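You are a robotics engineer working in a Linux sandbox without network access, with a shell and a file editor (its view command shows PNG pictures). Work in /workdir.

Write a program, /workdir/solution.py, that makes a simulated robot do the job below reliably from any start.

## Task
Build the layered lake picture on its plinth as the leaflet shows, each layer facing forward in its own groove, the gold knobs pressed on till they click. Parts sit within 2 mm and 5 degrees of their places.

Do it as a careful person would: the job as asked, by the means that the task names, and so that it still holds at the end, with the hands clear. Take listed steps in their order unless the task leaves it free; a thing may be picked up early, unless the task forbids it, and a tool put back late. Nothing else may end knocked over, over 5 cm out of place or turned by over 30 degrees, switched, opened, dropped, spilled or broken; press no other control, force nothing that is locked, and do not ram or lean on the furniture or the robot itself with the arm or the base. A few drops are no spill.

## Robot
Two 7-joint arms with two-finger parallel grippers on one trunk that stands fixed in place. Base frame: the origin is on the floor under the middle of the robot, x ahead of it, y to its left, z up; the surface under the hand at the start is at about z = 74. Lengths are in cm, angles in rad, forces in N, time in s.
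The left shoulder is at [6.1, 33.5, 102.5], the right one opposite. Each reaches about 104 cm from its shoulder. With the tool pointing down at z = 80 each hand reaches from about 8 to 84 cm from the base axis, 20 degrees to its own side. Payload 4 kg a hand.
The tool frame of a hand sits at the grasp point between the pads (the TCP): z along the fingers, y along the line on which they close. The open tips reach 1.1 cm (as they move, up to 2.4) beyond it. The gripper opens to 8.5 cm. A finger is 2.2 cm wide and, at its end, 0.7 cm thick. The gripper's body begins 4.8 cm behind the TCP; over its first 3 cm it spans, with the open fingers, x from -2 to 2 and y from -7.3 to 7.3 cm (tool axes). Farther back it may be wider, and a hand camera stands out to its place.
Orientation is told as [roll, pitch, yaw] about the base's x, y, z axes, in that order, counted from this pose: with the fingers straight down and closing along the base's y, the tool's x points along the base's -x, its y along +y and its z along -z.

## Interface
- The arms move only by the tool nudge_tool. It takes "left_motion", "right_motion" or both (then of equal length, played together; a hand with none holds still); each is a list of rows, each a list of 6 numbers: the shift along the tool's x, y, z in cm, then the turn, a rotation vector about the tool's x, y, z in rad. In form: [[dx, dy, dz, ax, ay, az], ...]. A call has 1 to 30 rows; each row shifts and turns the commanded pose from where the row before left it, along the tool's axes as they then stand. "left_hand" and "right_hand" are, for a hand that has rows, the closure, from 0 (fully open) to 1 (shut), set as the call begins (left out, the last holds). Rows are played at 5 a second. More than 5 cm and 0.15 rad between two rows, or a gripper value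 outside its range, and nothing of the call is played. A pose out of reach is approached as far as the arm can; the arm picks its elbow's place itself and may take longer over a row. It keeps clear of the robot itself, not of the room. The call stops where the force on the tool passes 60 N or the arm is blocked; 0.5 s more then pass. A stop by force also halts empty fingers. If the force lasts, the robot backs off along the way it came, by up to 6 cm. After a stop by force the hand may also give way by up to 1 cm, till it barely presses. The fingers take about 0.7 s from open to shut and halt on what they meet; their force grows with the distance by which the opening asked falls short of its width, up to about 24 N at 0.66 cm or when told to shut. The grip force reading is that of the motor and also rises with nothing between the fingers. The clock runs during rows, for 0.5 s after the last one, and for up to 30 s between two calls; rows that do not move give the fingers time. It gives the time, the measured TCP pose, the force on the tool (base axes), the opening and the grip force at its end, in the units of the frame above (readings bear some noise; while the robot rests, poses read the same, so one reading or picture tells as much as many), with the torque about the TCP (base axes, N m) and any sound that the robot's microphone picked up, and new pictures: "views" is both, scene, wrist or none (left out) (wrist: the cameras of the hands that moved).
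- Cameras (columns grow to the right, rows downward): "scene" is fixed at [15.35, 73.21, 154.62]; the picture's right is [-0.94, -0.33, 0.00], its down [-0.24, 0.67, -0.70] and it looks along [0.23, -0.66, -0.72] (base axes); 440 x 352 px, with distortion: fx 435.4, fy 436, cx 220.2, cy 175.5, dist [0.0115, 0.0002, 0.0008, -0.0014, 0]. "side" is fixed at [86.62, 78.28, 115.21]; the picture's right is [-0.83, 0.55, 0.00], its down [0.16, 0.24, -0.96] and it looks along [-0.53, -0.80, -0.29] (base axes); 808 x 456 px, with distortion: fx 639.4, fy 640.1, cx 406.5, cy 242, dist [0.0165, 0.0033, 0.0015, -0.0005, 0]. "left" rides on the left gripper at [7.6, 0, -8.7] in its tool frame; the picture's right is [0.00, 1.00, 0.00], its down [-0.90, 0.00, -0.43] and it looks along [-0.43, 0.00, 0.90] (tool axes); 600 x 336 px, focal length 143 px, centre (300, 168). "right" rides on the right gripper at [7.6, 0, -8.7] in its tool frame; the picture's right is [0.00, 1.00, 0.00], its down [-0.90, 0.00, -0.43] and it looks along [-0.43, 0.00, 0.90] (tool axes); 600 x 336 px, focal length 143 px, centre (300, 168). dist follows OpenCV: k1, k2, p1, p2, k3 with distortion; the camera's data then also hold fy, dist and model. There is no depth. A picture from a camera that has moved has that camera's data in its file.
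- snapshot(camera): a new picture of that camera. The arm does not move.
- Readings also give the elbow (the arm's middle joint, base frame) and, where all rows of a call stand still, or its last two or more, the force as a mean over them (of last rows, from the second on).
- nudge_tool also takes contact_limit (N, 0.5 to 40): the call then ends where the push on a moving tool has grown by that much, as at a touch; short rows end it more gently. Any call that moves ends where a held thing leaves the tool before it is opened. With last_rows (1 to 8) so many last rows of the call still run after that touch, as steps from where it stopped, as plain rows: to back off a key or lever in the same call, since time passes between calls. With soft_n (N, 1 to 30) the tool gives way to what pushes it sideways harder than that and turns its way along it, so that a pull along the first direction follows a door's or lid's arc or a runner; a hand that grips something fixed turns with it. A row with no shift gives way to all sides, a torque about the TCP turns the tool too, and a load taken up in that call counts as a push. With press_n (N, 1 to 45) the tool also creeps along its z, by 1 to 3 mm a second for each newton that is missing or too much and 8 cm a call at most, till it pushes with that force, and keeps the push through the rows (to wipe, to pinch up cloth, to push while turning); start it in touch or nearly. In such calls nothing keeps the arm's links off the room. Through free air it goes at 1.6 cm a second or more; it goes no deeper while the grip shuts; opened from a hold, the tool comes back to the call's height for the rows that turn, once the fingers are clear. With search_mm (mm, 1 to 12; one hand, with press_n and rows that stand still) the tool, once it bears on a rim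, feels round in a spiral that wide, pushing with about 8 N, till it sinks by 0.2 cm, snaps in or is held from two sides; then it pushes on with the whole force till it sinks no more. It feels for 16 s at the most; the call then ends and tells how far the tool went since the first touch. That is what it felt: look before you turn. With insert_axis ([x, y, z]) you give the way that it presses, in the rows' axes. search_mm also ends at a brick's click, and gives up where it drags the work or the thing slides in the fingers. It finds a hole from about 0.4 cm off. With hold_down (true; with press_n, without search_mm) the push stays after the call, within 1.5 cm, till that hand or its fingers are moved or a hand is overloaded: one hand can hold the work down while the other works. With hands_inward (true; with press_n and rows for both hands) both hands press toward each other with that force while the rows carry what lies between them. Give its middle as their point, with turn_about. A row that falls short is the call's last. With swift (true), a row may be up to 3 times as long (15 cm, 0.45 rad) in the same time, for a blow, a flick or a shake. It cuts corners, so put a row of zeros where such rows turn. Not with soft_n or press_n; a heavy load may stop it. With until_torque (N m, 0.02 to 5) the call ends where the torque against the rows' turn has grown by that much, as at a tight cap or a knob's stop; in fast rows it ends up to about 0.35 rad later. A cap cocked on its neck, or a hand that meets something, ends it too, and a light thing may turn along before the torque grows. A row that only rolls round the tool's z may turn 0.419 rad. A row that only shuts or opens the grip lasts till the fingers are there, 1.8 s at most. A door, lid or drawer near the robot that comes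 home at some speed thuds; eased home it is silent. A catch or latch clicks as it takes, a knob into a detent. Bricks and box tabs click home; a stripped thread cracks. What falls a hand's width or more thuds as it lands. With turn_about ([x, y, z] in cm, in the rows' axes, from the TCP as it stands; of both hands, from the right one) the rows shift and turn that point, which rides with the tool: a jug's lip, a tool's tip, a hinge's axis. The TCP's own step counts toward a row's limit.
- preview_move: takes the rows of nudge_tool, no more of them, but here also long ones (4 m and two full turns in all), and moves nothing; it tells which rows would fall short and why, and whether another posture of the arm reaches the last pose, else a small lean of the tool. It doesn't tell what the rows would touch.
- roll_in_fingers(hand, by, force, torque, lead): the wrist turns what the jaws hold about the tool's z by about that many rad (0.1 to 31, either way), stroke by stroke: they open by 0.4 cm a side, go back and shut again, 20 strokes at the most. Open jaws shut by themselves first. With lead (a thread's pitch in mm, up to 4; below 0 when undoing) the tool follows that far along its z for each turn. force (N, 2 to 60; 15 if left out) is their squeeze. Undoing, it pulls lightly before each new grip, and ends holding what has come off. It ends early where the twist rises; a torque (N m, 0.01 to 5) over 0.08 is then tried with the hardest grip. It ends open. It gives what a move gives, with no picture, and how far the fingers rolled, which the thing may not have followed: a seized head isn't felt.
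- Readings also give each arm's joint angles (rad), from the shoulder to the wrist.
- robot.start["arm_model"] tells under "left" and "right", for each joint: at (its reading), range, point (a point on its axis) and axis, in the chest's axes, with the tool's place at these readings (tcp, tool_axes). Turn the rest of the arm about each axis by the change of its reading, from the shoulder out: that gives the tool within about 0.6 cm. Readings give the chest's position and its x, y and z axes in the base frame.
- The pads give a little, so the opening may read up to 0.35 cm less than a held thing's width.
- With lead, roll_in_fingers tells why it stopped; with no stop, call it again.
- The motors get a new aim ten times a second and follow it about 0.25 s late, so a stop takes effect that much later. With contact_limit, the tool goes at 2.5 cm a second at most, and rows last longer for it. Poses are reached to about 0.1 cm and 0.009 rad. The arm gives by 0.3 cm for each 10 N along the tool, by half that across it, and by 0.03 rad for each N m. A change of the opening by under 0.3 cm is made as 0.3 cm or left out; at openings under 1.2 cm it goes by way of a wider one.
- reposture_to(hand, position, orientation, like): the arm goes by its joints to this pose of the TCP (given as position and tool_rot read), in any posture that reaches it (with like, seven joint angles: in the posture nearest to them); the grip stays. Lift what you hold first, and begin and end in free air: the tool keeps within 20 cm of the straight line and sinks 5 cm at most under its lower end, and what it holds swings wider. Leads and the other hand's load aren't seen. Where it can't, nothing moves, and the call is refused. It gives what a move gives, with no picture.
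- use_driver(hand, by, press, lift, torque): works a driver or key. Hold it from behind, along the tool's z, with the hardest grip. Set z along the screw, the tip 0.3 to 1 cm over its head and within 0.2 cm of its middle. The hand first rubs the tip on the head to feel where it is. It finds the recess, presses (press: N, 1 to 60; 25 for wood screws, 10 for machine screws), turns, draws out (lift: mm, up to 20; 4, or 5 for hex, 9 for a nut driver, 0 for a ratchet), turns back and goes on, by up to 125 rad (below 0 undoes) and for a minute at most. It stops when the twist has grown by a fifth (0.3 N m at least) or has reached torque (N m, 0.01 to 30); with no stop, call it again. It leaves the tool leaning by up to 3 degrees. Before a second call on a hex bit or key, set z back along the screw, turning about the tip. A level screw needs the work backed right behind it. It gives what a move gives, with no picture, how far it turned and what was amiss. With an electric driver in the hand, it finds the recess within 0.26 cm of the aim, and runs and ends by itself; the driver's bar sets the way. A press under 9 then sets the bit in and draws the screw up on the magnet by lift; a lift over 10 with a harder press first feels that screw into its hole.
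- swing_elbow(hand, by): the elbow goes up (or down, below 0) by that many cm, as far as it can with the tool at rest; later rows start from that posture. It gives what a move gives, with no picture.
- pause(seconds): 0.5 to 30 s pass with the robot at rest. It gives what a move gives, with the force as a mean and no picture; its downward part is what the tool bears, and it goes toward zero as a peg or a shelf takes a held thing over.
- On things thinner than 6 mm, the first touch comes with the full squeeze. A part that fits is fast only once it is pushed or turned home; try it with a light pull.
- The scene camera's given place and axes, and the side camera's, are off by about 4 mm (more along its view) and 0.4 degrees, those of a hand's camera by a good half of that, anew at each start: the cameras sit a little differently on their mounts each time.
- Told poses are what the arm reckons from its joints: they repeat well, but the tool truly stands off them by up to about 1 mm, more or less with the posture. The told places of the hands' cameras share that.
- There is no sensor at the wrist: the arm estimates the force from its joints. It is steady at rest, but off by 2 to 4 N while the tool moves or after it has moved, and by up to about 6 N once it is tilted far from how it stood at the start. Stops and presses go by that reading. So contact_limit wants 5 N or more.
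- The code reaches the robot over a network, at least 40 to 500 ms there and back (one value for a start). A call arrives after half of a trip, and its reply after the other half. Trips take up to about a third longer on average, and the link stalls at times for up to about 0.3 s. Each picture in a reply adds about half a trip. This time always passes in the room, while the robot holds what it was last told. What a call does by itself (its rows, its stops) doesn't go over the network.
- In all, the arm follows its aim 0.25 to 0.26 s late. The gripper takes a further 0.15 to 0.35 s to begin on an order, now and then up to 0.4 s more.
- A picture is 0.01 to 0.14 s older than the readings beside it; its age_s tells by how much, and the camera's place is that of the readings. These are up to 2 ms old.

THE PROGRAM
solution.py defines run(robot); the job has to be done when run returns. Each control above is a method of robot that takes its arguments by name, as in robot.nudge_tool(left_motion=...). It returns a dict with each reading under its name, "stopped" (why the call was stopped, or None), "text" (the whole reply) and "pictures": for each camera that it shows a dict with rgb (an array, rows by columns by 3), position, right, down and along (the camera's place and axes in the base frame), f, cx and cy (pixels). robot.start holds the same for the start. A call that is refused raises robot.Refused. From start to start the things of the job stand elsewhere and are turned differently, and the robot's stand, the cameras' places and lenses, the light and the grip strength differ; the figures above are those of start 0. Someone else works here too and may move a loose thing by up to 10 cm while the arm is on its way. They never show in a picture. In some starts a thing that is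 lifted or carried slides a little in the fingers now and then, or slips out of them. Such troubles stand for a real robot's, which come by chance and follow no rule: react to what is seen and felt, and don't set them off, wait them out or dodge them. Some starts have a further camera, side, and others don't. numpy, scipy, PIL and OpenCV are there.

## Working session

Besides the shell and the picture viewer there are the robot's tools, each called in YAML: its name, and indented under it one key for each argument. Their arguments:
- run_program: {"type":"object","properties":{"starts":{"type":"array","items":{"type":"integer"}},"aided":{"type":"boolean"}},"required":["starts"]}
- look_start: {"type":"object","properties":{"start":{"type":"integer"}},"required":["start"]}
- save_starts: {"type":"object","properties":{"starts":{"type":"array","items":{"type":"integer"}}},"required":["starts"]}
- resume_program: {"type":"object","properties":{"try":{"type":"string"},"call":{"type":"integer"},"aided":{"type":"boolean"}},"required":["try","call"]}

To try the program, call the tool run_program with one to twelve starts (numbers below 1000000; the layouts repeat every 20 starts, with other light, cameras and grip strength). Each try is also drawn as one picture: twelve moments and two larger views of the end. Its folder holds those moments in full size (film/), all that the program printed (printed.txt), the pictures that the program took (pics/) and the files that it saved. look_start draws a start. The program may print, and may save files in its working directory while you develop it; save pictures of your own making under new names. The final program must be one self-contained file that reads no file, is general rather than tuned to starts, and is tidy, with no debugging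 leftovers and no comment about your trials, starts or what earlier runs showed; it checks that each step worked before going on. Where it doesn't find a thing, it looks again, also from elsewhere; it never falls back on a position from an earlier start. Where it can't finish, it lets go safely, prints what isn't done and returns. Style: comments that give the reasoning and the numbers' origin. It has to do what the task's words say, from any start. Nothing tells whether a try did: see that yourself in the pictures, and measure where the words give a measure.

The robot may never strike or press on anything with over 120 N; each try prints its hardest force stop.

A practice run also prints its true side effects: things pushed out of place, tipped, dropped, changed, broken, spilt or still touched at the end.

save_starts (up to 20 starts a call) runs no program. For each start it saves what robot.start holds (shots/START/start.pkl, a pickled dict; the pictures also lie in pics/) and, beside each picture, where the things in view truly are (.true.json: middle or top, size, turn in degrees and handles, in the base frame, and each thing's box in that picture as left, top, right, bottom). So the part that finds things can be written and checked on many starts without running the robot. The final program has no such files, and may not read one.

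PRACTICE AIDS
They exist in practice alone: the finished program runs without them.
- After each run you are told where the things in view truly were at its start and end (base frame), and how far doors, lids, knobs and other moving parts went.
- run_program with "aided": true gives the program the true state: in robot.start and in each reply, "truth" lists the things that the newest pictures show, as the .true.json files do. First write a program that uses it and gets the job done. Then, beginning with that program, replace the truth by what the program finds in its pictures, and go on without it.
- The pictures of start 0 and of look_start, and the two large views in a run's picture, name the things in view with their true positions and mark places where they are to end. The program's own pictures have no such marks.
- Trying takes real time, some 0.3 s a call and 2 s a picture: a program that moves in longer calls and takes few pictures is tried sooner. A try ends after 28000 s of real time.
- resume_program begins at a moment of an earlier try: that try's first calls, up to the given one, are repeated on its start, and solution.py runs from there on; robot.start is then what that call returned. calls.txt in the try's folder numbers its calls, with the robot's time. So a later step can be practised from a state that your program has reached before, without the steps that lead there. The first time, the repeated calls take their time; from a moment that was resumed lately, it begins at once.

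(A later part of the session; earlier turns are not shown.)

```bash
cd /workdir; cat src/m_builder.py
```

```text
# ---------------------------------------------------------------- the job

TOP = TABLE + PLINTH[2] + PANEL[2]      # of the sides' panels, once they stand in the plinth
CLEAR = TOP + 6.5                       # TCP height at which empty fingers pass over pins and knobs
WALL = 42.0                             # a wall may stand this far to the right of the frame board's middle


def camera_over(point, z, yaw):
    """The tool pose, fingers down, that puts the camera at height z over the point."""
    pose = hand_down([0, 0, 0], yaw)
    return pose.shifted([point[0], point[1], z] - pose.R @ MOUNT.p)


def refine(views, pose, edges, spread, reaches=(6, 3, 1.5), boxes=None):
    """Fit a thing's pose to the pictures; spread is its expected error along and about its axes."""
    fit = Fit(views, lambda x: [(v.camera, pose.moved(x)) for v in views], edges, np.zeros(6),
              np.maximum(spread, 1e-4), reaches, boxes)
    return pose.moved(fit.x), fit


def slid_in_pads(view, held, edges, height, shift, least=0.03):
    """A part that slides may also turn, about its point at this height, and move across by about shift.

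    Returns its pose in the tool's frame. Under 0.03 rad a picture is no surer of the turn than the grip was.
    """
    pivot = Pose(held([0, 0, height]))

    def slid(x):
        return pivot.moved([x[0], 0, 0, 0, x[1], 0]) * pivot.inv * held

    fit = Fit([view], lambda x: [(view.camera, view.tool * slid(x))], edges, [0, 0], [shift, 0.1], (14, 4, 2))
    note("  slid", view.index, "%.2f %.1f" % (fit.x[0], np.degrees(fit.x[1])), fit.count, fit.sought)
    return slid(fit.x * [1, abs(fit.x[1]) > least]) if fit.share > 0.7 else held


class Builder:
    def __init__(self, robot):
        self.right, self.left = Hand(robot, "right"), Hand(robot, "left")
        self.parked, self.calibrated = set(), set()
        self.active = self.right        # the hand at work
        self.plinth = self.board = self.rack_board = self.rack_pose = None
        self.built = []                 # (pose, low, high) of what stands on the plinth, in its frame
        self.marks = []                 # (pose, edges) of those things that help to measure it
        self.spare = []                 # the box of the side that still stands on its board
        self.rack = {}                  # the slot of each layer that isn't built in yet
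        self.rack_sure = False          # whether the rack was last found where it was expected
        self.last = None                # where the step's side, layer or plate was last known to be
        self.astray = False             # whether it has to be sought
        self.crowns = []                # (seat, height) of the knobs and roses in their places
        self.overview, self.emptied = None, []      # the last high picture, and spots cleared since
        self.hints = []                 # where one may lie that didn't get to its seat
        self.misses = []                # tool poses at which a knob or rose could not be gripped
        self.passed_on = []             # places at which one was left to the other hand
        self.leaflet_x = None

    # ---- hands

    def park(self, hand):
        """Out to its own side, clear of the other arm and of the work."""
        if hand not in self.parked:
            shoulder = hand.chain.points[1]
            place = [shoulder[0] + 36, shoulder[1] + np.copysign(18, shoulder[1]), TOP + 19]
            place[1] = max(place[1], hand.chain.wall + 13)          # the camera stands out by 10 cm
            self.reach(hand, [hand_down(place, k * np.pi / 4) for k in range(8)], CLEAR + 4)
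            self.parked.add(hand)

    def other(self, hand):
        return self.left if hand is self.right else self.right

    def use(self, hand):
        self.park(self.other(hand))
        self.parked.discard(hand)
        self.active = hand
        if hand not in self.calibrated and self.plinth:
            self.calibrate(hand)

    @staticmethod
    def effort(hand, poses):
        """How far the last joint has to turn, and the tool to lean, to pass these poses; inf if out of reach."""
        postures = [hand.chain.posture(pose, margin=0.25) for pose in poses]
        if any(q is None for q in postures):
            return np.inf
        rolls = np.array([hand.q[6] + hand.q[2]] + [q[6] for q in postures])
        awkward = 4 * np.maximum(np.abs(rolls[1:]) - 2.2, 0).sum() + 30 * any(q[2] for q in postures)
        return np.abs(np.diff(rolls)).sum() + awkward + 100 * max(1 + pose.R[2, 2] for pose in poses)

    def easiest(self, hand, options, poses=lambda option: [option], extra=0.0):
        efforts = np.array([self.effort(hand, poses(option)) for option in options]) + extra
        if not options or efforts.min() == np.inf:
            raise Awkward("out of the %s hand's reach" % hand.side)
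        return options[int(efforts.argmin())]

    def reach(self, hand, poses, height, extra=0.0):
        """Go to the easiest of these poses to which there is a way."""
        efforts = np.array([self.effort(hand, [pose]) for pose in poses]) + extra
        for k in np.argsort(efforts)[:min(np.isfinite(efforts).sum(), 3)]:
            with suppress(Awkward):
                return hand.travel(poses[k], height)
        raise Awkward("out of the %s hand's reach" % hand.side)

    def strain(self, hand, kind, grip, seats):
        """The least effort of bringing a part to a seat in this grip, from the height at which it is measured."""
        return min(self.effort(hand, [(self.plinth * seat * grip.pose).raised(z) for z in (kind.rise, 0)]) for seat in seats)

    def easiest_grip(self, hand, kind, part, seats):
        """The tool's pose on a part, and the width, of the grip that best suits its place and one of its seats."""
        ways = list(product(kind.usual[:kind.plain], seats))
        grip, _ = self.easiest(hand, ways, lambda way: [part * way[0].pose, self.plinth * way[1] * way[0].pose],
                               [grip.flaw + 50 * np.isinf(self.strain(hand, kind, grip, [seat])) for grip, seat in ways])
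        return grip.pose, grip.width

    def look_down(self, hand, point, z, yaws=np.arange(8) * np.pi / 4):
        """A picture from over the point; from lower down if the arm can't hold the camera so high."""
        poses = [camera_over(point, z, yaw) for yaw in yaws]
        poses = [pose.at_height(min(pose.p[2], hand.chain.ceiling(pose) - 1)) for pose in poses]
        lowest = min(z + MOUNT.p[2], max(pose.p[2] for pose in poses)) - 3
        self.reach(hand, [pose for pose in poses if pose.p[2] > max(lowest, CLEAR - 2)], hand.safe)
        return hand.look()

    # ---- the plinth

    def boxes(self, view, load=None, plinth=None):
        """What hides the plinth; a load is (pose in the tool's frame, low, high)."""
        boxes = [Box((plinth or self.plinth) * pose, low, high) for pose, low, high in self.built]
        return boxes + ([Box(view.tool * load[0], *load[1:])] if load else [])

    def top_marks(self, view, pose):
        return [e.placed(place) for place, more in self.marks for e in more(view, pose * place)]

    def edges(self, view, pose):
        return plinth_edges(view, pose) + self.top_marks(view, pose)

    def track_plinth(self, view, load=None, guesses=()):
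        """Measure the plinth near where it was last seen, or near other guesses. False if it isn't there."""
        def fitted(guess, *reaches):
            return refine([view], guess, self.edges, [0.5, 0.5, 0.05, 0, 0, 0.05], (*reaches, 6, 3, 1.5),
                          lambda view: self.boxes(view, load, guess))

        pose, fit = fitted(self.plinth)
        if fit.share < 0.75:
            pose, fit = max([(pose, fit), fitted(self.plinth, 14, 10), *map(fitted, guesses)], key=lambda found: found[1].share)
        note("  plinth", view.index, fit.x[:3], "%.2f" % np.degrees(fit.x[5]), fit.error[:2], fit.count, fit.sought)
        if fit.share < 0.55 or fit.error[:2].max() > 0.1:
            return False
        self.plinth = pose.at_height(TABLE + PLINTH[2])
        return True

    def seek_plinth(self, hand):
        """Look for the plinth from high up. What is built on it hides part of it, so its wood is only a hint."""
        for shift in ([0, 0], [-6, -8], [-6, 8]):
            view = self.look_down(hand, self.plinth.p[:2] + shift, TOP + 27)
            pose, _ = find_plinth([view], self.plinth.p)
            pose = pose * flat(0, 0, 0, np.pi * (abs(wrap(pose.yaw - self.plinth.yaw)) > np.pi / 2))
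            note("  sought plinth", pose.p)
            if self.track_plinth(view, None, [pose * Pose([x, y, 0]) for x in np.arange(-3, 4, 1.5) for y in (-1.5, 0, 1.5)]):
                return
        raise Trouble("the plinth isn't to be seen")

    def face_plinth(self, view):
        """Settle which way the plinth faces: its dark slots lie toward the back."""
        spots = np.array([[s * SLOT[0], y, -0.2] for s in (-1, 1) for y in np.arange(1.4, 3.1, 0.2)])
        ways = [self.plinth, self.plinth * flat(0, 0, 0, np.pi)]
        self.plinth = min(ways, key=lambda way: view.sample(view.pixels(way(spots)), view.colours.light).mean())

    def calibrate(self, hand):
        """Find how the camera sits on its mount, from three turns of the hand over the plinth."""
        for _ in range(3):
            away = self.plinth.p - hand.chain.points[0]
            yaws = np.arctan2(away[1], away[0]) - np.radians([70, 180, 290])
            views = []
            for yaw in yaws[::-1 if (hand.q[6] + hand.q[2]) < 0 else 1]:
                hand.travel(camera_over(self.plinth.p, TOP + 15.5, yaw), CLEAR)
                views.append(hand.look())
                if len(views) == 1 and not self.built:
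                    self.plinth, _ = find_plinth(views, self.plinth.p)
                    self.face_plinth(views[0])
            guess = self.plinth
            # The mount is said to be off by about 3 mm and 0.3 degrees.
            fit = Fit(views, lambda x: [(v.told.moved(x[:6]), guess.moved(np.r_[x[6:9], 0, 0, x[9]])) for v in views],
                      self.edges, np.zeros(10), [0.3] * 3 + [0.005] * 3 + [1, 1, 0.02, 0.1], (7, 4, 2, 1.5), self.boxes)
            note("cal", hand.side, MOUNT.R @ fit.x[:3], np.degrees(fit.x[3:6]), fit.x[6:9], fit.count, fit.sought)
            if fit.share > 0.75:
                hand.fix = Pose().moved(fit.x[:6])
                self.plinth = guess.moved(np.r_[fit.x[6:9], 0, 0, fit.x[9]])
                self.plinth.p[2] = TABLE + PLINTH[2]
                self.calibrated.add(hand)
                return
            self.seek_plinth(hand)
        raise Trouble("the %s camera could not be calibrated" % hand.side)

    def survey(self, hand):
        """Find the plinth and the two boards from high over the middle of the table."""
        for place in ([40, -4], [48, -14], [32, 4]):
            view = self.look_down(hand, place, TOP + 35, [0, -np.pi])
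            plinth, plinth_fit = find_plinth([view])
            plate, plate_fit = find_plate([view], footprint(plinth, 10, 6.4))
            board, board_fit = find_board([view], near(plate.p, 14))
            rack, rack_fit = find_board([view], ~near(board.p, 25))
            note("survey", plinth.p, plinth_fit, plate.p, plate_fit, board.p, board_fit, rack.p, rack_fit)
            if min(plinth_fit, plate_fit) > 0.45 and min(board_fit, rack_fit) > 0.3:
                self.plinth, self.board, self.rack_board = plinth, board, rack
                self.rack_pose = rack * flat(0, 0, 0, np.pi / 2)
                self.leaflet_x = board.p[0] + 16
                self.right.chain.wall = board.p[1] - WALL
                return
        raise Trouble("the plinth and the two boards aren't all to be seen")

    def hover(self, hand, poses_for, *load):
        """Go to one of poses_for(plinth), the first if it can be, and look; follow the plinth if it has moved."""
        for _ in range(3):
            poses = poses_for(self.plinth)
            self.reach(hand, poses, hand.safe, 25 * np.arange(len(poses)))
            view = hand.look()
            if self.track_plinth(view, load):
                return view
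            self.seek_plinth(hand)
        raise Trouble("the plinth can't be measured")

    # ---- the sides

    def board_views(self, hand, board):
        """Two pictures from over a board, and the board in them."""
        for _ in range(2):
            views = [self.look_down(hand, board.p[:2] + [6 * s, 1.5 * s], TOP + 27, [-np.pi / 2, np.pi / 2]) for s in (-1, 1)]
            found, fit = find_board(views, near(board.p, 14))
            note("  board", found.p, np.degrees(found.yaw), fit)
            if fit < 0.3:
                raise Trouble("a board isn't to be seen")
            moved, board = np.linalg.norm(found.p - board.p), found
            if moved < 3:
                break
        return views, board

    def take_side(self, hand, kind, slots):
        self.last = self.board
        views, self.board = self.board_views(hand, self.board)
        sides = find_sides(views, footprint(self.board, *BOARD[:2]))
        if not sides:
            raise Trouble("no side stands on the board")
        side, *others = sorted(sides, key=lambda side: np.linalg.norm(side.p - self.plinth.p))
        self.spare = [Box(other, *SIDE_BOX) for other in others]
        grip, width = self.easiest_grip(hand, kind, side, slots)
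        end_on = self.easiest(hand, [way.pose for way in kind.usual[:2]], lambda look: [side * look, side * grip])
        for good in (0.75, 0.65, 0.55):         # a doubtful fit has to come out the same again
            hand.travel((side * end_on).raised(6), CLEAR, min(width + 2, 7.4))
            view = hand.look()
            side, fit = refine([view], side, side_edges, [0.4, 0.4, 0.05, 0.003, 0.003, 0.08])
            note("side seen", view.index, fit.x[:3], np.degrees(fit.x[3:]), fit.count, fit.sought)
            if fit.share < 0.45:
                break
            if fit.share > good and (good == 0.75 or np.abs(fit.x[:2]).max() < 0.15):
                return self.take(hand, side, grip, width)
        raise Trouble("the side isn't where it was")

    def take(self, hand, part, grip, width, frail=False):
        """Come down on a part and grip it. Returns its pose in the tool's frame."""
        goal = part * grip
        hand.travel(goal.raised(np.clip(hand.aim.p[2] - goal.p[2], 3.5, 6)), hand.aim.p[2])
        return self.close_on(hand, part, grip, width, frail=frail)

    @staticmethod
    def close_on(hand, part, grip, width, slack=0.0, frail=False):
        """Go straight on to a part and grip it; the tips may meet the ground up to slack before they are there."""
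        start, goal, opening = hand.aim, part * grip, hand.width
        if hand.advance(goal, 0.5, 8):
            if np.linalg.norm(hand.pose.p - goal.p) > slack:
                hand.move(start)
                raise Trouble("the fingers met something on their way")
            # They stay on it with about 5 N, for all that they reach further as they shut.
            hand.play([hand.aim * Pose([0, 0, finger_reach(opening) - finger_reach(width) + 0.15])])
        got = hand.pinch(width) if frail else hand.grip(0)
        note("  gripped %.2f %.0f N" % (got, hand.reply[hand.side + "_gripper_force"]), goal.inv(hand.pose.p))
        if abs(got - width) > 0.08 + 0.08 * width:
            hand.grip(opening)
            hand.move(start)
            raise Trouble("the fingers closed to %.2f cm, not %.2f" % (got, width))
        hand.origin = goal, opening
        # The pads turn and centre the part; only its place along them stays as it was seen.
        held = hand.look().tool.inv * part
        hand.held = Pose(np.array([1, 0, 1]) * held.p + [0, grip.inv.p[1], 0], grip.inv.R)
        return hand.held

    def fetch(self, hand, kind, seats, from_kit):
        """Take a big part in a grip that will do at one of its seats. Returns the hand that has it, and how."""
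        return self.rescue(kind, seats) if self.astray else (hand, from_kit(hand, kind, seats))

    def set_side(self, hand):
        # The far one first, so that the second needn't pass over it.
        slots = [flat(sign * SLOT[0], SLOT[1], 0, np.pi * (sign > 0)) for sign in (-1, 1)]
        slot = max((slot for slot in slots if not any(np.allclose(slot.p, pose.p) for pose, *_ in self.built)),
                   key=lambda slot: np.linalg.norm((self.plinth * slot).p - self.board.p))
        hand, held = self.fetch(hand, Side(), [slot], self.take_side)
        hand.safe = max(hand.safe, CLEAR + 9)
        hand.move((hand.aim.raised(2.4), 0.8))
        if not any(self.plug_side(hand, slot, held) for _ in range(2)):
            raise Trouble("the side's tenon doesn't go into its slot")
        self.right_side(hand, slot, held)
        self.built.append((slot, *SIDE_BOX))
        self.spare = []
        self.marks.append((slot, top_edges))

    def plug_side(self, hand, slot, held):
        """Bring the held side's tenon into its slot. Returns whether it went in."""
        # The pads hold 3 cm of the side, so it may hang up to that much lower than it was taken.
        self.hover(hand, lambda plinth: [(plinth * slot * held.inv).raised(TENON + 3.3)], held, *SIDE_BOX)
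        seat, height = self.plinth * slot, 3.3
        for _ in range(3):
            # A touch beside the slot tells how far it has slid.
            home = seat * held.inv
            hand.move(hand.aim.raised(0.5), home.shifted(0.5 * seat.R[:, 0]).raised(TENON + height))
            rim = hand.touch(home.p[2] + TENON - 0.6)
            slide, height = rim - home.p[2] - TENON, 0.7
            note("  rim %.2f" % slide)
            if abs(slide) < 0.25:
                break
            view = hand.look()
            held = view.tool.inv * (view.tool * held).raised(-slide)
            held = slid_in_pads(view, held, held_side_edges, PANEL[2] - 1, 0.5)
        fed = hand.feed(home, rim, rim - TENON + 0.1, pattern(0.13, 0.35))
        hand.move(hand.aim.raised(0 if fed else 2))
        return fed

    def right_side(self, hand, slot, held):
        """Press the side home and let go. A tenon can wedge with the side leaning; then it is set upright."""
        width, grip = hand.width, held.inv
        for _ in range(3):
            hand.press(10)
            hand.let_go(min(width + 2, 7.4), 6)
            self.last, self.astray = self.plinth * slot, True       # should the check fail, this is where to look
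            view = self.look_down(hand, self.last.p, TOP + 15, hand.aim.yaw + np.arange(4) * np.pi / 2)
            if not self.track_plinth(view, (view.tool.inv * self.last, *SIDE_BOX)):
                self.seek_plinth(hand)
            seat = self.plinth * slot
            _, fit = refine([view], seat, top_edges, [0.3, 0.6, 0.1, 0, 0, 0.01], (10, 5, 2, 1.5))
            note("  side top", view.index, fit.x[:3], fit.count, fit.sought)
            if fit.share < 0.4:
                raise Trouble("the side doesn't stand in its slot")
            if abs(fit.x[1]) < 0.25:            # the ribs' bevels take up 0.3 cm
                return
            self.take(hand, seat * Pose([0, 0, 0.1], turn([-fit.x[1] / PANEL[2], 0, 0])), grip, width)
            hand.origin = None
            hand.check(hand.play(hand.line((seat * grip).raised(0.1), 0.15)))
        raise GiveUp("a side sticks aslant in its slot")

    # ---- the layers

    def read_rack(self, hand):
        """Find the rack, and by their colours which layer stands in which slot."""
        views, self.rack_board = self.board_views(hand, self.rack_board)
        slots = list(self.rack.values()) or range(-3, 4)
        pose, fit = find_rack(views, slots, self.rack_board)
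        if fit < 0.3:
            raise Trouble("the layers aren't to be seen in their rack")
        self.rack_pose = pose
        if not self.rack:
            tints = [layer_tint(views, pose * Pose([0, RACK_PITCH * k, 0])) for k in slots]
            costs = np.array([[layer.unlike(seen) for seen in tints] for layer in LAYERS])
            _, chosen = linear_sum_assignment(costs)
            note("rack", pose.p, np.degrees(pose.yaw), fit, chosen, costs[np.arange(7), chosen])
            self.rack = {layer: slots[k] for layer, k in zip(LAYERS, chosen)}

    def stand(self, layer):
        return self.rack_pose * Pose([0, RACK_PITCH * self.rack[layer], 0])

    def take_layer(self, hand, kind, grooves):
        if self.rack:
            self.last = self.stand(kind)
        if not self.rack_sure:
            self.read_rack(hand)
        self.last = layer = self.stand(kind)
        self.rack_sure = False
        grip, width = self.easiest_grip(hand, kind, layer, grooves)
        for looks in range(3):
            over = camera_over(layer.p, layer.p[2] + LAYER[2] + 15.5, (layer * grip).yaw - np.pi)
            hand.travel(over * Pose([0.3, 0, 0]), hand.aim.p[2] if looks else CLEAR, 1.7)
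            view = hand.look()
            fits = [(*refine([view], layer * leaning(lean), layer_edges, [0.6, 0.4, 0.3, 0.003, 0.002, 0.04], (7, 7, 3, 1.5)), lean)
                    for lean in (0, 1, -1)]
            layer, fit, lean = max(fits, key=lambda found: found[1].share - 0.15 * abs(found[2]))
            layer = flat(*layer.p[:2], TABLE + BOARD[2], layer.yaw)
            note(kind.name, view.index, fit.x[:3], np.degrees(fit.x[3:]), fit.error[:2], fit.count, fit.sought, lean or "")
            if fit.share < 0.5:
                break
            if fit.share > 0.8 and fit.error[0] < 0.06:
                self.rack_pose, self.rack_sure = layer * self.stand(kind).inv * self.rack_pose, True
                return self.take(hand, layer * leaning(lean), grip, width)
        raise Trouble("the %s isn't where it was" % kind.name)

    def set_layer(self, hand, kind):
        groove = Pose([0, SLOT[1] + GROOVE_PITCH * (3 - LAYERS.index(kind)), 0])
        hand, held = self.fetch(hand, kind, [groove], self.take_layer)
        hand.safe = max(hand.safe, CLEAR + 8.5)
        hand.move((hand.aim.raised(1.6), 0.8))
        # From beside the plinth, best from behind, the lower corner shows against the table and the frame is in sight.
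        lookouts = [Pose([0, y, PANEL[2] + 3.5]) for y in (7.5, -7.5)]
        seen, along = None, 0.0
        for across in (0, 0, 0, 0.15, -0.15, 0, 0.3, -0.3, 0.15, -0.15, 0, 0):
            view = self.hover(hand, lambda plinth: [plinth * pose * held.inv for pose in lookouts], held, *LAYER_BOX)
            # From one picture to the next, even the least turn in the pads shows.
            before, seen = seen, slid_in_pads(view, seen or held, layer_corner, LAYER[2] - 0.5, 0.001, 0)
            held = seen * before.inv * held if before else slid_in_pads(view, held, layer_corner, LAYER[2] - 0.5, 0.001)
            end = self.slide_in(hand, self.plinth * groove * Pose([along, across, 0]), held)
            if end is None:
                break
            along, hand.safe = np.clip(along - 0.2 * end, -0.6, 0.6), hand.aim.p[2]      # the mouth is 0.55 cm too wide
        else:
            raise Trouble("the %s doesn't slide in" % kind.name)
        self.seat_layer(hand, self.plinth * groove, kind.name)
        del self.rack[kind]
        self.built.append((groove, *LAYER_BOX))
        hand.rise(4)
        self.track_plinth(hand.look())

    @staticmethod
    def slide_in(hand, seat, held):
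        """Lower a layer into its grooves. If it won't go, draw it out and tell which end met something (-1, 0, 1)."""
        home = seat * held.inv
        # The fingers are thicker than the gap to the last layer, so they stop just over its top.
        tips = home([[-1.1, 0, finger_reach(0)], [1.1, 0, finger_reach(0)]])[:, 2].min()
        hand.move(home.raised(PANEL[2] + 3.5))
        # 4 N on a corner turn the layer in the pads. The force reading misses that, but the arm's give shows it.
        gives = []
        for height in (PANEL[2] + 1.2, PANEL[2] - 0.55, PANEL[2] - 1.2, TOP + 0.1 - tips):
            goal = hand.aim.at_height(home.p[2] + height)
            stopped = hand.advance(goal, 0.5, 8)
            gives.append(np.r_[hand.pose.p[2] - goal.p[2], turn_of(hand.pose.R @ goal.R.T) @ seat.R[:, 1]])
            lag, tilt = gives[-1] - gives[0]
            note("  give %.2f %.2f" % (lag, np.degrees(tilt)), stopped)
            if stopped or (lag > 0.14 and len(gives) < 4):
                note("  blocked", hand.pose.p - home.p)
                hand.move((home.at_height(max(hand.pose.p[2], home.p[2] + PANEL[2]) + 0.5), 1.5), home.raised(PANEL[2] + 3.5))
                return -np.sign(tilt) * (abs(tilt) > 0.003)
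        return None

    @staticmethod
    def seat_layer(hand, seat, name):
        """Let the layer run down its last 3 cm. If the shutting fingers still meet it, they push it down."""
        hand.play([hand.aim] * 2, 1.3)
        hand.origin, hand.safe = None, CLEAR
        if hand.grip(0) < 0.12:
            return
        tool = hand_down(hand.aim.p, hand.aim.yaw - np.pi)
        hand.move(hand.aim.raised(4), tool.raised(4), opening=1.3)
        for _ in range(3):                      # it wedges like a drawer, so the higher end has to give first
            ends = [seat([x, 0, LAYER[2]]) for x in (-4.5, 4.5)]
            heights = []
            for end in ends:
                heights.append(hand.feel(tool, end, -0.1, 3.8))
                hand.move(hand.aim.at_height(tool.p[2] + 4))
            note("  ends", heights)
            if max(heights) < 0.25:
                return
            hand.feel(tool, ends[int(np.argmax(heights))], -0.1, 3.8)
            hand.press(15)
            hand.move(hand.aim.at_height(tool.p[2] + 4))
        raise GiveUp("the %s sticks in its grooves" % name)

    # ---- the top plate

    def take_plate(self, hand, kind, seats):
        self.last = self.board
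        view = self.look_down(hand, self.board.p, TOP + 24)
        plate, fit = find_plate([view], footprint(self.plinth, 10, 6.4))
        if fit < 0.45:
            raise Trouble("the top plate isn't to be seen")
        plate = plate.at_height(TABLE + 2.3)
        grip, width = self.easiest_grip(hand, kind, plate, seats)
        hand.travel(plate * grip * Pose([-MOUNT.p[0] + 1, 0, -10]), CLEAR, 6.9)
        view = hand.look()
        plate, fit = refine([view], plate, plate_edges, [0.5, 0.5, 0.3, 0, 0, 0.05])
        note("plate", view.index, plate.p, fit.x[:3], np.degrees(fit.x[3:]), fit.count, fit.sought)
        if fit.share < 0.6:
            raise Trouble("the top plate isn't where it was")
        return self.take(hand, plate, grip, width)

    def find_pins(self, hand):
        """The sides lean a little in their slots, so this gives the plinth's pose as their tops have it."""
        self.use(hand)
        view = self.hover(hand, lambda plinth: sorted(
            (camera_over(plinth([0, SLOT[1], 0]), TOP + 15.5, plinth.yaw + yaw) for yaw in (np.pi / 2, -np.pi / 2)),
            key=lambda pose: self.effort(hand, [pose])))
        frame, fit = refine([view], self.plinth, self.top_marks, [0.2, 0.2, 0.05, 0, 0, 0.02], (3, 2, 1.5))
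        note("  pins", view.index, fit.x[:3], np.degrees(fit.x[5]), fit.error[:2], fit.count, fit.sought)
        return frame.at_height(self.plinth.p[2]) if fit.share > 0.5 else self.plinth

    def set_plate(self, hand):
        frame = self.find_pins(hand)
        seats = [flat(0, SLOT[1], PANEL[2] + PLATE[2], yaw) for yaw in (0, np.pi)]      # it fits either way round
        hand, held = self.fetch(hand, Plate(), seats, self.take_plate)
        seat = self.easiest(hand, seats, lambda seat: [frame * seat * held.inv])
        hand.safe = max(hand.safe, CLEAR + 1)
        hand.move((hand.aim.raised(1.6), 0.8))
        # From beside the frame the plate shows against the table, and the camera sees that the pins are still there.
        middle = -0.6 * (seat * held.inv)(MOUNT.p)[0]
        self.reach(hand, [frame * Pose([middle, y, PIN + 4]) * seat * held.inv for y in (8, -11)], hand.safe, [0, 50])
        view = hand.look()
        _, fit = refine([view], frame, self.top_marks, [0.3, 0.3, 0.1, 0, 0, 0.02], boxes=lambda view: [Box(view.tool * held, *PLATE_BOX)])
        note("  pins again", view.index, fit.x[:3], np.degrees(fit.x[5]), fit.error[:2], fit.count, fit.sought)
        if fit.share < 0.4 or np.abs(fit.x[:2]).max() > 0.5:
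            raise Trouble("the frame isn't where it was")
        plate, fit = refine([view], view.tool * held, held_plate_edges, [0.2, 0.1, 0.5, 0.01, 0.02, 0.01], (8, 8, 4, 2, 1.5))
        note("  held", view.index, fit.x[:3], np.degrees(fit.x[3:]), fit.count, fit.sought)
        home = frame * seat * (plate.inv * view.tool if fit.share > 0.7 else held.inv)
        hand.move(home.raised(PIN + 4))
        if not hand.feed(home, home.p[2] + PIN + 0.1, home.p[2] - 0.2, pattern(0.12, 0.3)):
            raise Trouble("the top plate doesn't go on the pins")
        hand.press(12)
        note("  plate depth", hand.pose.p - home.p)
        if hand.pose.p[2] > home.p[2] + 0.4:
            raise Trouble("the top plate didn't go down over the pins")
        hand.let_go(6.9, 6)
        self.built.append((seat, *PLATE_BOX))
        self.marks = [(seat, fitted_plate_edges)]
        self.track_plinth(hand.look())
```

```bash
cd /workdir; cat src/n_rescue.py
```

```text
    # ---- big parts that have fallen

    def furniture(self):
        """What the gripper has to keep off at all times, the table aside."""
        x, y, z = PLINTH
        # The leaflet leans back by some 30 degrees from a foot that lies 16 cm or more beyond the boards' middle.
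        leaflet = Pose([self.leaflet_x, self.plinth.p[1], TABLE], turn([0, 0.5, 0]))
        return [Box(leaflet, [0, -32, 0], [30, 32, 32]),
                Box(self.plinth, [-x, -y, -z], [x, y, 0]),
                *(Box(self.rack_pose * Pose([0, RACK_PITCH * k, 0]), *RAILS) for k in range(-3, 4)),
                *(Box(board, np.negative(BOARD), [*BOARD[:2], 0]) for board in (self.board, self.rack_board)),
                Box(Pose([0, self.right.chain.wall, 0]), [0, -50, 0], [150, 0, 200]),
                *(Box(Pose(hand.chain.points[1]), [-9, -9, -40], [9, 9, 10]) for hand in (self.left, self.right))]

    def standing(self, kind, part):
        """The big parts but this one. A layer on which it lies has been pushed over as far as its slot allows."""
        boxes = [Box(self.plinth * pose, low, high) for pose, low, high in self.built] + self.spare
        boxes += [Box(self.plinth * pose, [-0.4, -0.4, 0], [0.4, 0.4, PANEL[2] + PIN]) for pose, *_ in self.built[:2]]
        if not self.rack and len(self.built) < 3:
            return boxes + [Box(self.rack_pose, [-8, -13, 0], [8, 13, LAYER[2]])]
        for stand in (self.stand(layer) for layer in self.rack if layer is not kind):
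            rim = stand.inv(part(border(kind.box, 0, 0.5)))
            across = np.sign(rim[:, 1].mean())
            touched = Box(Pose(), *LAYER_BOX).distance(rim).min() < 0.2
            boxes.append(Box(stand * leaning(across * touched), *LAYER_BOX))
        return boxes

    def seek(self, kind):
        """Find a big part that lies anyhow. Returns its pose, the pictures and their stains."""
        leaflet, *wooden = self.furniture()[:9]
        # What may have the part's colour is left out, and so is the floor before the table's edge.
        alike = [leaflet, Box(Pose([self.board.p[0] - 21, 0, TABLE]), [-200, -200, -1], [0, 200, 0.5])]
        alike += [Box(self.plinth * pose, low, high) for pose, low, high in self.built[:2]]
        if not isinstance(kind, Layer):
            alike += self.standing(kind, self.last) + wooden * isinstance(kind, Plate)
        last = self.last(kind.middle)
        for place in [last] + sorted((self.board.p, self.plinth.p, self.rack_board.p), key=lambda p: np.linalg.norm(p - last)):
            for height, radius in ((22, 20), (17, 5)):
                hand, views = self.left if place[1] > 0 else self.right, []
                self.use(hand)
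                for yaw, shift in ((0, -11), (0, 11), (np.pi / 2, 11), (np.pi / 2, -11)):
                    with suppress(Awkward):
                        views.append(self.look_down(hand, place + about_z(yaw) @ [0, shift, 0], TOP + height, [yaw, yaw + np.pi]))
                stains = [stain(view, kind, alike) for view in views]
                pose, cost = find_fallen(views, stains, kind, place, radius)
                note("  sought", kind.name, len(views), pose(kind.middle), "tilt %.0f cost %.2f" % (tilt_of(pose), cost))
                place = pose(kind.middle)
                if cost > 0.3 or len(views) < 2:
                    break
            else:
                pose, fit = refine(views, kind.faced(pose, views, self.last), kind.edges, [0.3] * 3 + [0.06] * 3, (3, 2, 1.5))
                self.last = kind.on_table(pose)
                note("  found", views[-1].index, self.last(kind.middle), "tilt %.0f yaw %.0f" % (tilt_of(self.last), np.degrees(self.last.yaw)), fit.count, fit.sought)
                return self.last, views, stains
        raise Trouble("the %s isn't to be seen" % kind.name)

    def handover(self, giver, kind, grip, seats):
        """How the other hand can take a part over: (a cost, the part's pose, that hand's grip).

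        The hands meet high before the robot in a V, each coming from its own side.
        """
        taker, options = self.other(giver), [(np.inf, None, None)]
        toward = np.sign(taker.chain.points[1][1]) * Y
        for other in kind.usual:
            a, b = grip.pose.R[:, 2], other.pose.R[:, 2]
            room = min(box.distance(other.pose(np.r_[BODY, other.fingers])).min() for box in hand_boxes(grip.pose, grip.width))
            if abs(a @ b) < 0.6 and room > 0.8:
                strain = self.strain(taker, kind, other, seats)
                R = np.c_[toward, -UP, np.cross(UP, toward)] @ np.array([unit(a - b), unit(a + b), unit(np.cross(a, b))])
                for yaw in (0, 0.4, -0.4):
                    part = Pose([46, 0, TOP + 22], about_z(yaw) @ R) * Pose(-kind.middle)
                    effort = self.effort(giver, [part * grip.pose]) + self.effort(taker, [part * other.pose * BACK, part * other.pose])
                    options.append((0.1 * effort + 0.2 * strain + 3 * max(3 - room, 0) + 2 * abs(yaw) + other.flaw, part, other))
        return min(options, key=lambda option: option[0])

    def plan_rescue(self, kind, part, views, stains, boxes, seats):
        """The cheapest way to pick a part up: its cost, the hand, the grip, and the handover if one is needed."""
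        def hole(points):           # judged from the two pictures that show them most squarely
            seen = [(abs(unit(part.inv(view.camera.p) - points[0])[1]), view.sample(view.pixels(part(points))[None], pixels).min())
                    for view, pixels in zip(views, stains)]
            return min([away for _, away in sorted(seen) if not np.isnan(away)][-2:], default=0) > 0.5

        ground, furniture, options = Ground(views, part(border(kind.box, 0.5))), self.furniture(), []
        for grip in kind.usual + kind.others(hole):
            tool = part * grip.pose
            if tool.R[2, 2] > -0.25 or not self_clear(tool):
                continue
            fingers, body = tool(grip.fingers - [0, 0, SLACK]), tool(body_points(grip.opening))
            if clearance(body, boxes) < 0.5 or clearance(fingers, furniture) <= 0:
                continue
            # The standing parts are light and give way, so the fingers may graze one if there is no better way.
            crowd = sum(np.maximum(margin - box.distance(points), 0).sum()
                        for box in boxes for points, margin in ((fingers, 0.35), (body, 1.2)))
            tried = sum(np.linalg.norm(miss.p - tool.p) < 1.5 and miss.R[:, 2] @ tool.R[:, 2] > 0.9 for miss in self.misses)
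            options.append((grip.flaw + 10 * crowd + 0.3 * ground.occupied(fingers) + 15 * (1 + tool.R[2, 2]) + 30 * tried, grip))
        best = (np.inf, None, None, None)
        for (cost, grip), hand in product(sorted(options, key=lambda option: option[0]), (self.left, self.right)):
            tool = part * grip.pose
            if cost < best[0] and hand.chain.ceiling(tool) > CLEAR:
                cost += 0.1 * self.effort(hand, [tool * BACK, tool])
                if grip in kind.usual and self.strain(hand, kind, grip, seats) < np.inf:
                    best = min(best, (cost, hand, grip, None), key=lambda way: way[0])
                elif cost < best[0]:
                    more, *handover = self.handover(hand, kind, grip, seats)
                    best = min(best, (cost + more, hand, grip, handover), key=lambda way: way[0])
        note("  plan cost %.1f" % best[0], *(["FAIL"] if best[1] is None else [best[1].side, best[2].pose.p, best[2].pose.R[:, 2], best[2].width, "tilt %.0f" % (180 - tilt_of(part * best[2].pose)), best[3] and kind.usual.index(best[3][1])]))
        return best

    def plan_tip(self, part, boxes):
        """The hand, and the first and last pose, with which shut fingertips draw a standing layer's top into the open."""
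        top, across = part([0, 0, LAYER[2]]), unit(part.R[:, 1] * [1, 1, 0])
        hull, options = np.r_[body_points(0), finger_points(0, 0.2)], [(np.inf, None)]
        for way, hand, yaw, lean, aside in product((across, -across), (self.left, self.right), (0, np.pi), (0, 0.3, -0.3), (0, 0.5, 0.8)):
            # The tips are 2.2 cm wide and need not be centred on the edge; of leaning ones, the lower corner bears.
            first = hand_down(top + aside * way, np.arctan2(way[1], way[0]) + yaw, lean) * Pose([0, 0, -finger_reach(0)])
            last = first.shifted((3 + (part.p - top) @ way) * way)          # 3 cm past upright
            if (last.p - first.p) @ way > 1 and all(clearance(pose(hull), boxes) > 0.2 for pose in (first, last.raised(-1.5))):
                room = min(clearance(last([[0, 0, 3]]) + 2 * way, boxes), 4)
                options.append((0.1 * self.effort(hand, [first.raised(5), first, last]) + aside - room, (hand, first, last)))
        return min(options, key=lambda option: option[0])[1]

    def tip_over(self, hand, first, last):
        note("  tip", hand.side, first.p, last.p, "lean %.0f" % (180 - tilt_of(first)))
        self.use(hand)
        hand.travel(first.raised(5), CLEAR, 0)
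        hand.move(first.raised(1.5))
        start = first.at_height(hand.touch(first.p[2] - 0.8))
        hand.play(hand.line(start.shifted(last.p - first.p), 0.25), press_n=5, insert_axis=(first.R.T @ -UP).tolist())
        note("  tipped", start.p - first.p, hand.pose.p - last.p)
        hand.rise(5)

    def take_up(self, hand, kind, part, grip, boxes):
        """Measure a big part from nearby, and grip it along the tool's axis. Returns its pose in the tool's frame."""
        views, hull = [], np.r_[body_points(grip.opening), grip.fingers]
        for y in (5, -5, 0):
            way = [part * grip.pose * BACK * Pose([0, share * y, 0]) for share in (1, 0.6, 0.3)]
            if not y or (self.effort(hand, way) < np.inf and all(clearance(pose(hull), boxes) > 1 for pose in way)):
                hand.travel(way[0], 0 if views else CLEAR + 8, grip.opening)
                views.append(hand.look())
        # Its height is the least sure, so the fit starts from two.
        part, fit = max((refine(views, part.raised(z), kind.edges, [0.3] * 3 + [0.05] * 3, (10, 6, 3, 1.5), lambda view: boxes)
                         for z in (0, 0.7)), key=lambda found: found[1].share)
        note("  near", len(views), views[-1].index, fit.x[:3], np.degrees(fit.x[3:]), fit.error[:3], fit.count, fit.sought)
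        if fit.share < 0.4:
            raise Trouble("the %s isn't where it was" % kind.name)
        hand.move(part * grip.pose * Pose([0, 0, -5]))
        return self.close_on(hand, part, grip.pose, grip.width, SLACK + 0.2)

    def rescue(self, kind, seats):
        """Pick a big part up from wherever it lies. Returns the hand that has it in a usual grip, and how."""
        part, views, stains = self.seek(kind)
        boxes = self.furniture() + self.standing(kind, part)
        cost, hand, grip, handover = self.plan_rescue(kind, part, views, stains, boxes, seats)
        # A layer that stands hard by the frame leaves no room for a finger; once it lies, its cut-out does.
        tip = cost > 65 and kind in LAYERS[1:] and tilt_of(part) < 35 and self.plan_tip(part, boxes)
        if tip:
            self.tip_over(*tip)
        if tip or cost == np.inf:
            raise Trouble("the %s can't be gripped as it lies" % kind.name)
        taker = self.other(hand)
        if handover and taker not in self.calibrated:
            self.use(taker)
        self.use(hand)
        self.misses.append(part * grip.pose)
        held = self.take_up(hand, kind, part, grip, boxes)
        hand.safe = CLEAR + 12
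        hand.move((hand.aim.raised(3), 0.6))
        if not handover:
            return hand, held
        hand.travel(handover[0] * held.inv, hand.safe)
        self.parked.discard(taker)
        held = self.take_up(taker, kind, *handover, hand_boxes(hand.aim, grip.width))
        # Should the part not go in, it is set down before the plinth or behind it, wherever there is more room.
        x = self.plinth.p[0] + 14 * np.sign(self.leaflet_x + 20 - 2 * self.plinth.p[0])
        self.last = Pose([x, self.plinth.p[1], TABLE - 1], self.plinth.R @ seats[0].R)
        taker.origin = self.last * held.inv, taker.origin[1]
        taker.safe, self.active = hand.safe, taker
        hand.let_go(grip.opening, 0)
        hand.move((hand.aim * BACK, 2))
        self.park(hand)
        return taker, held
```

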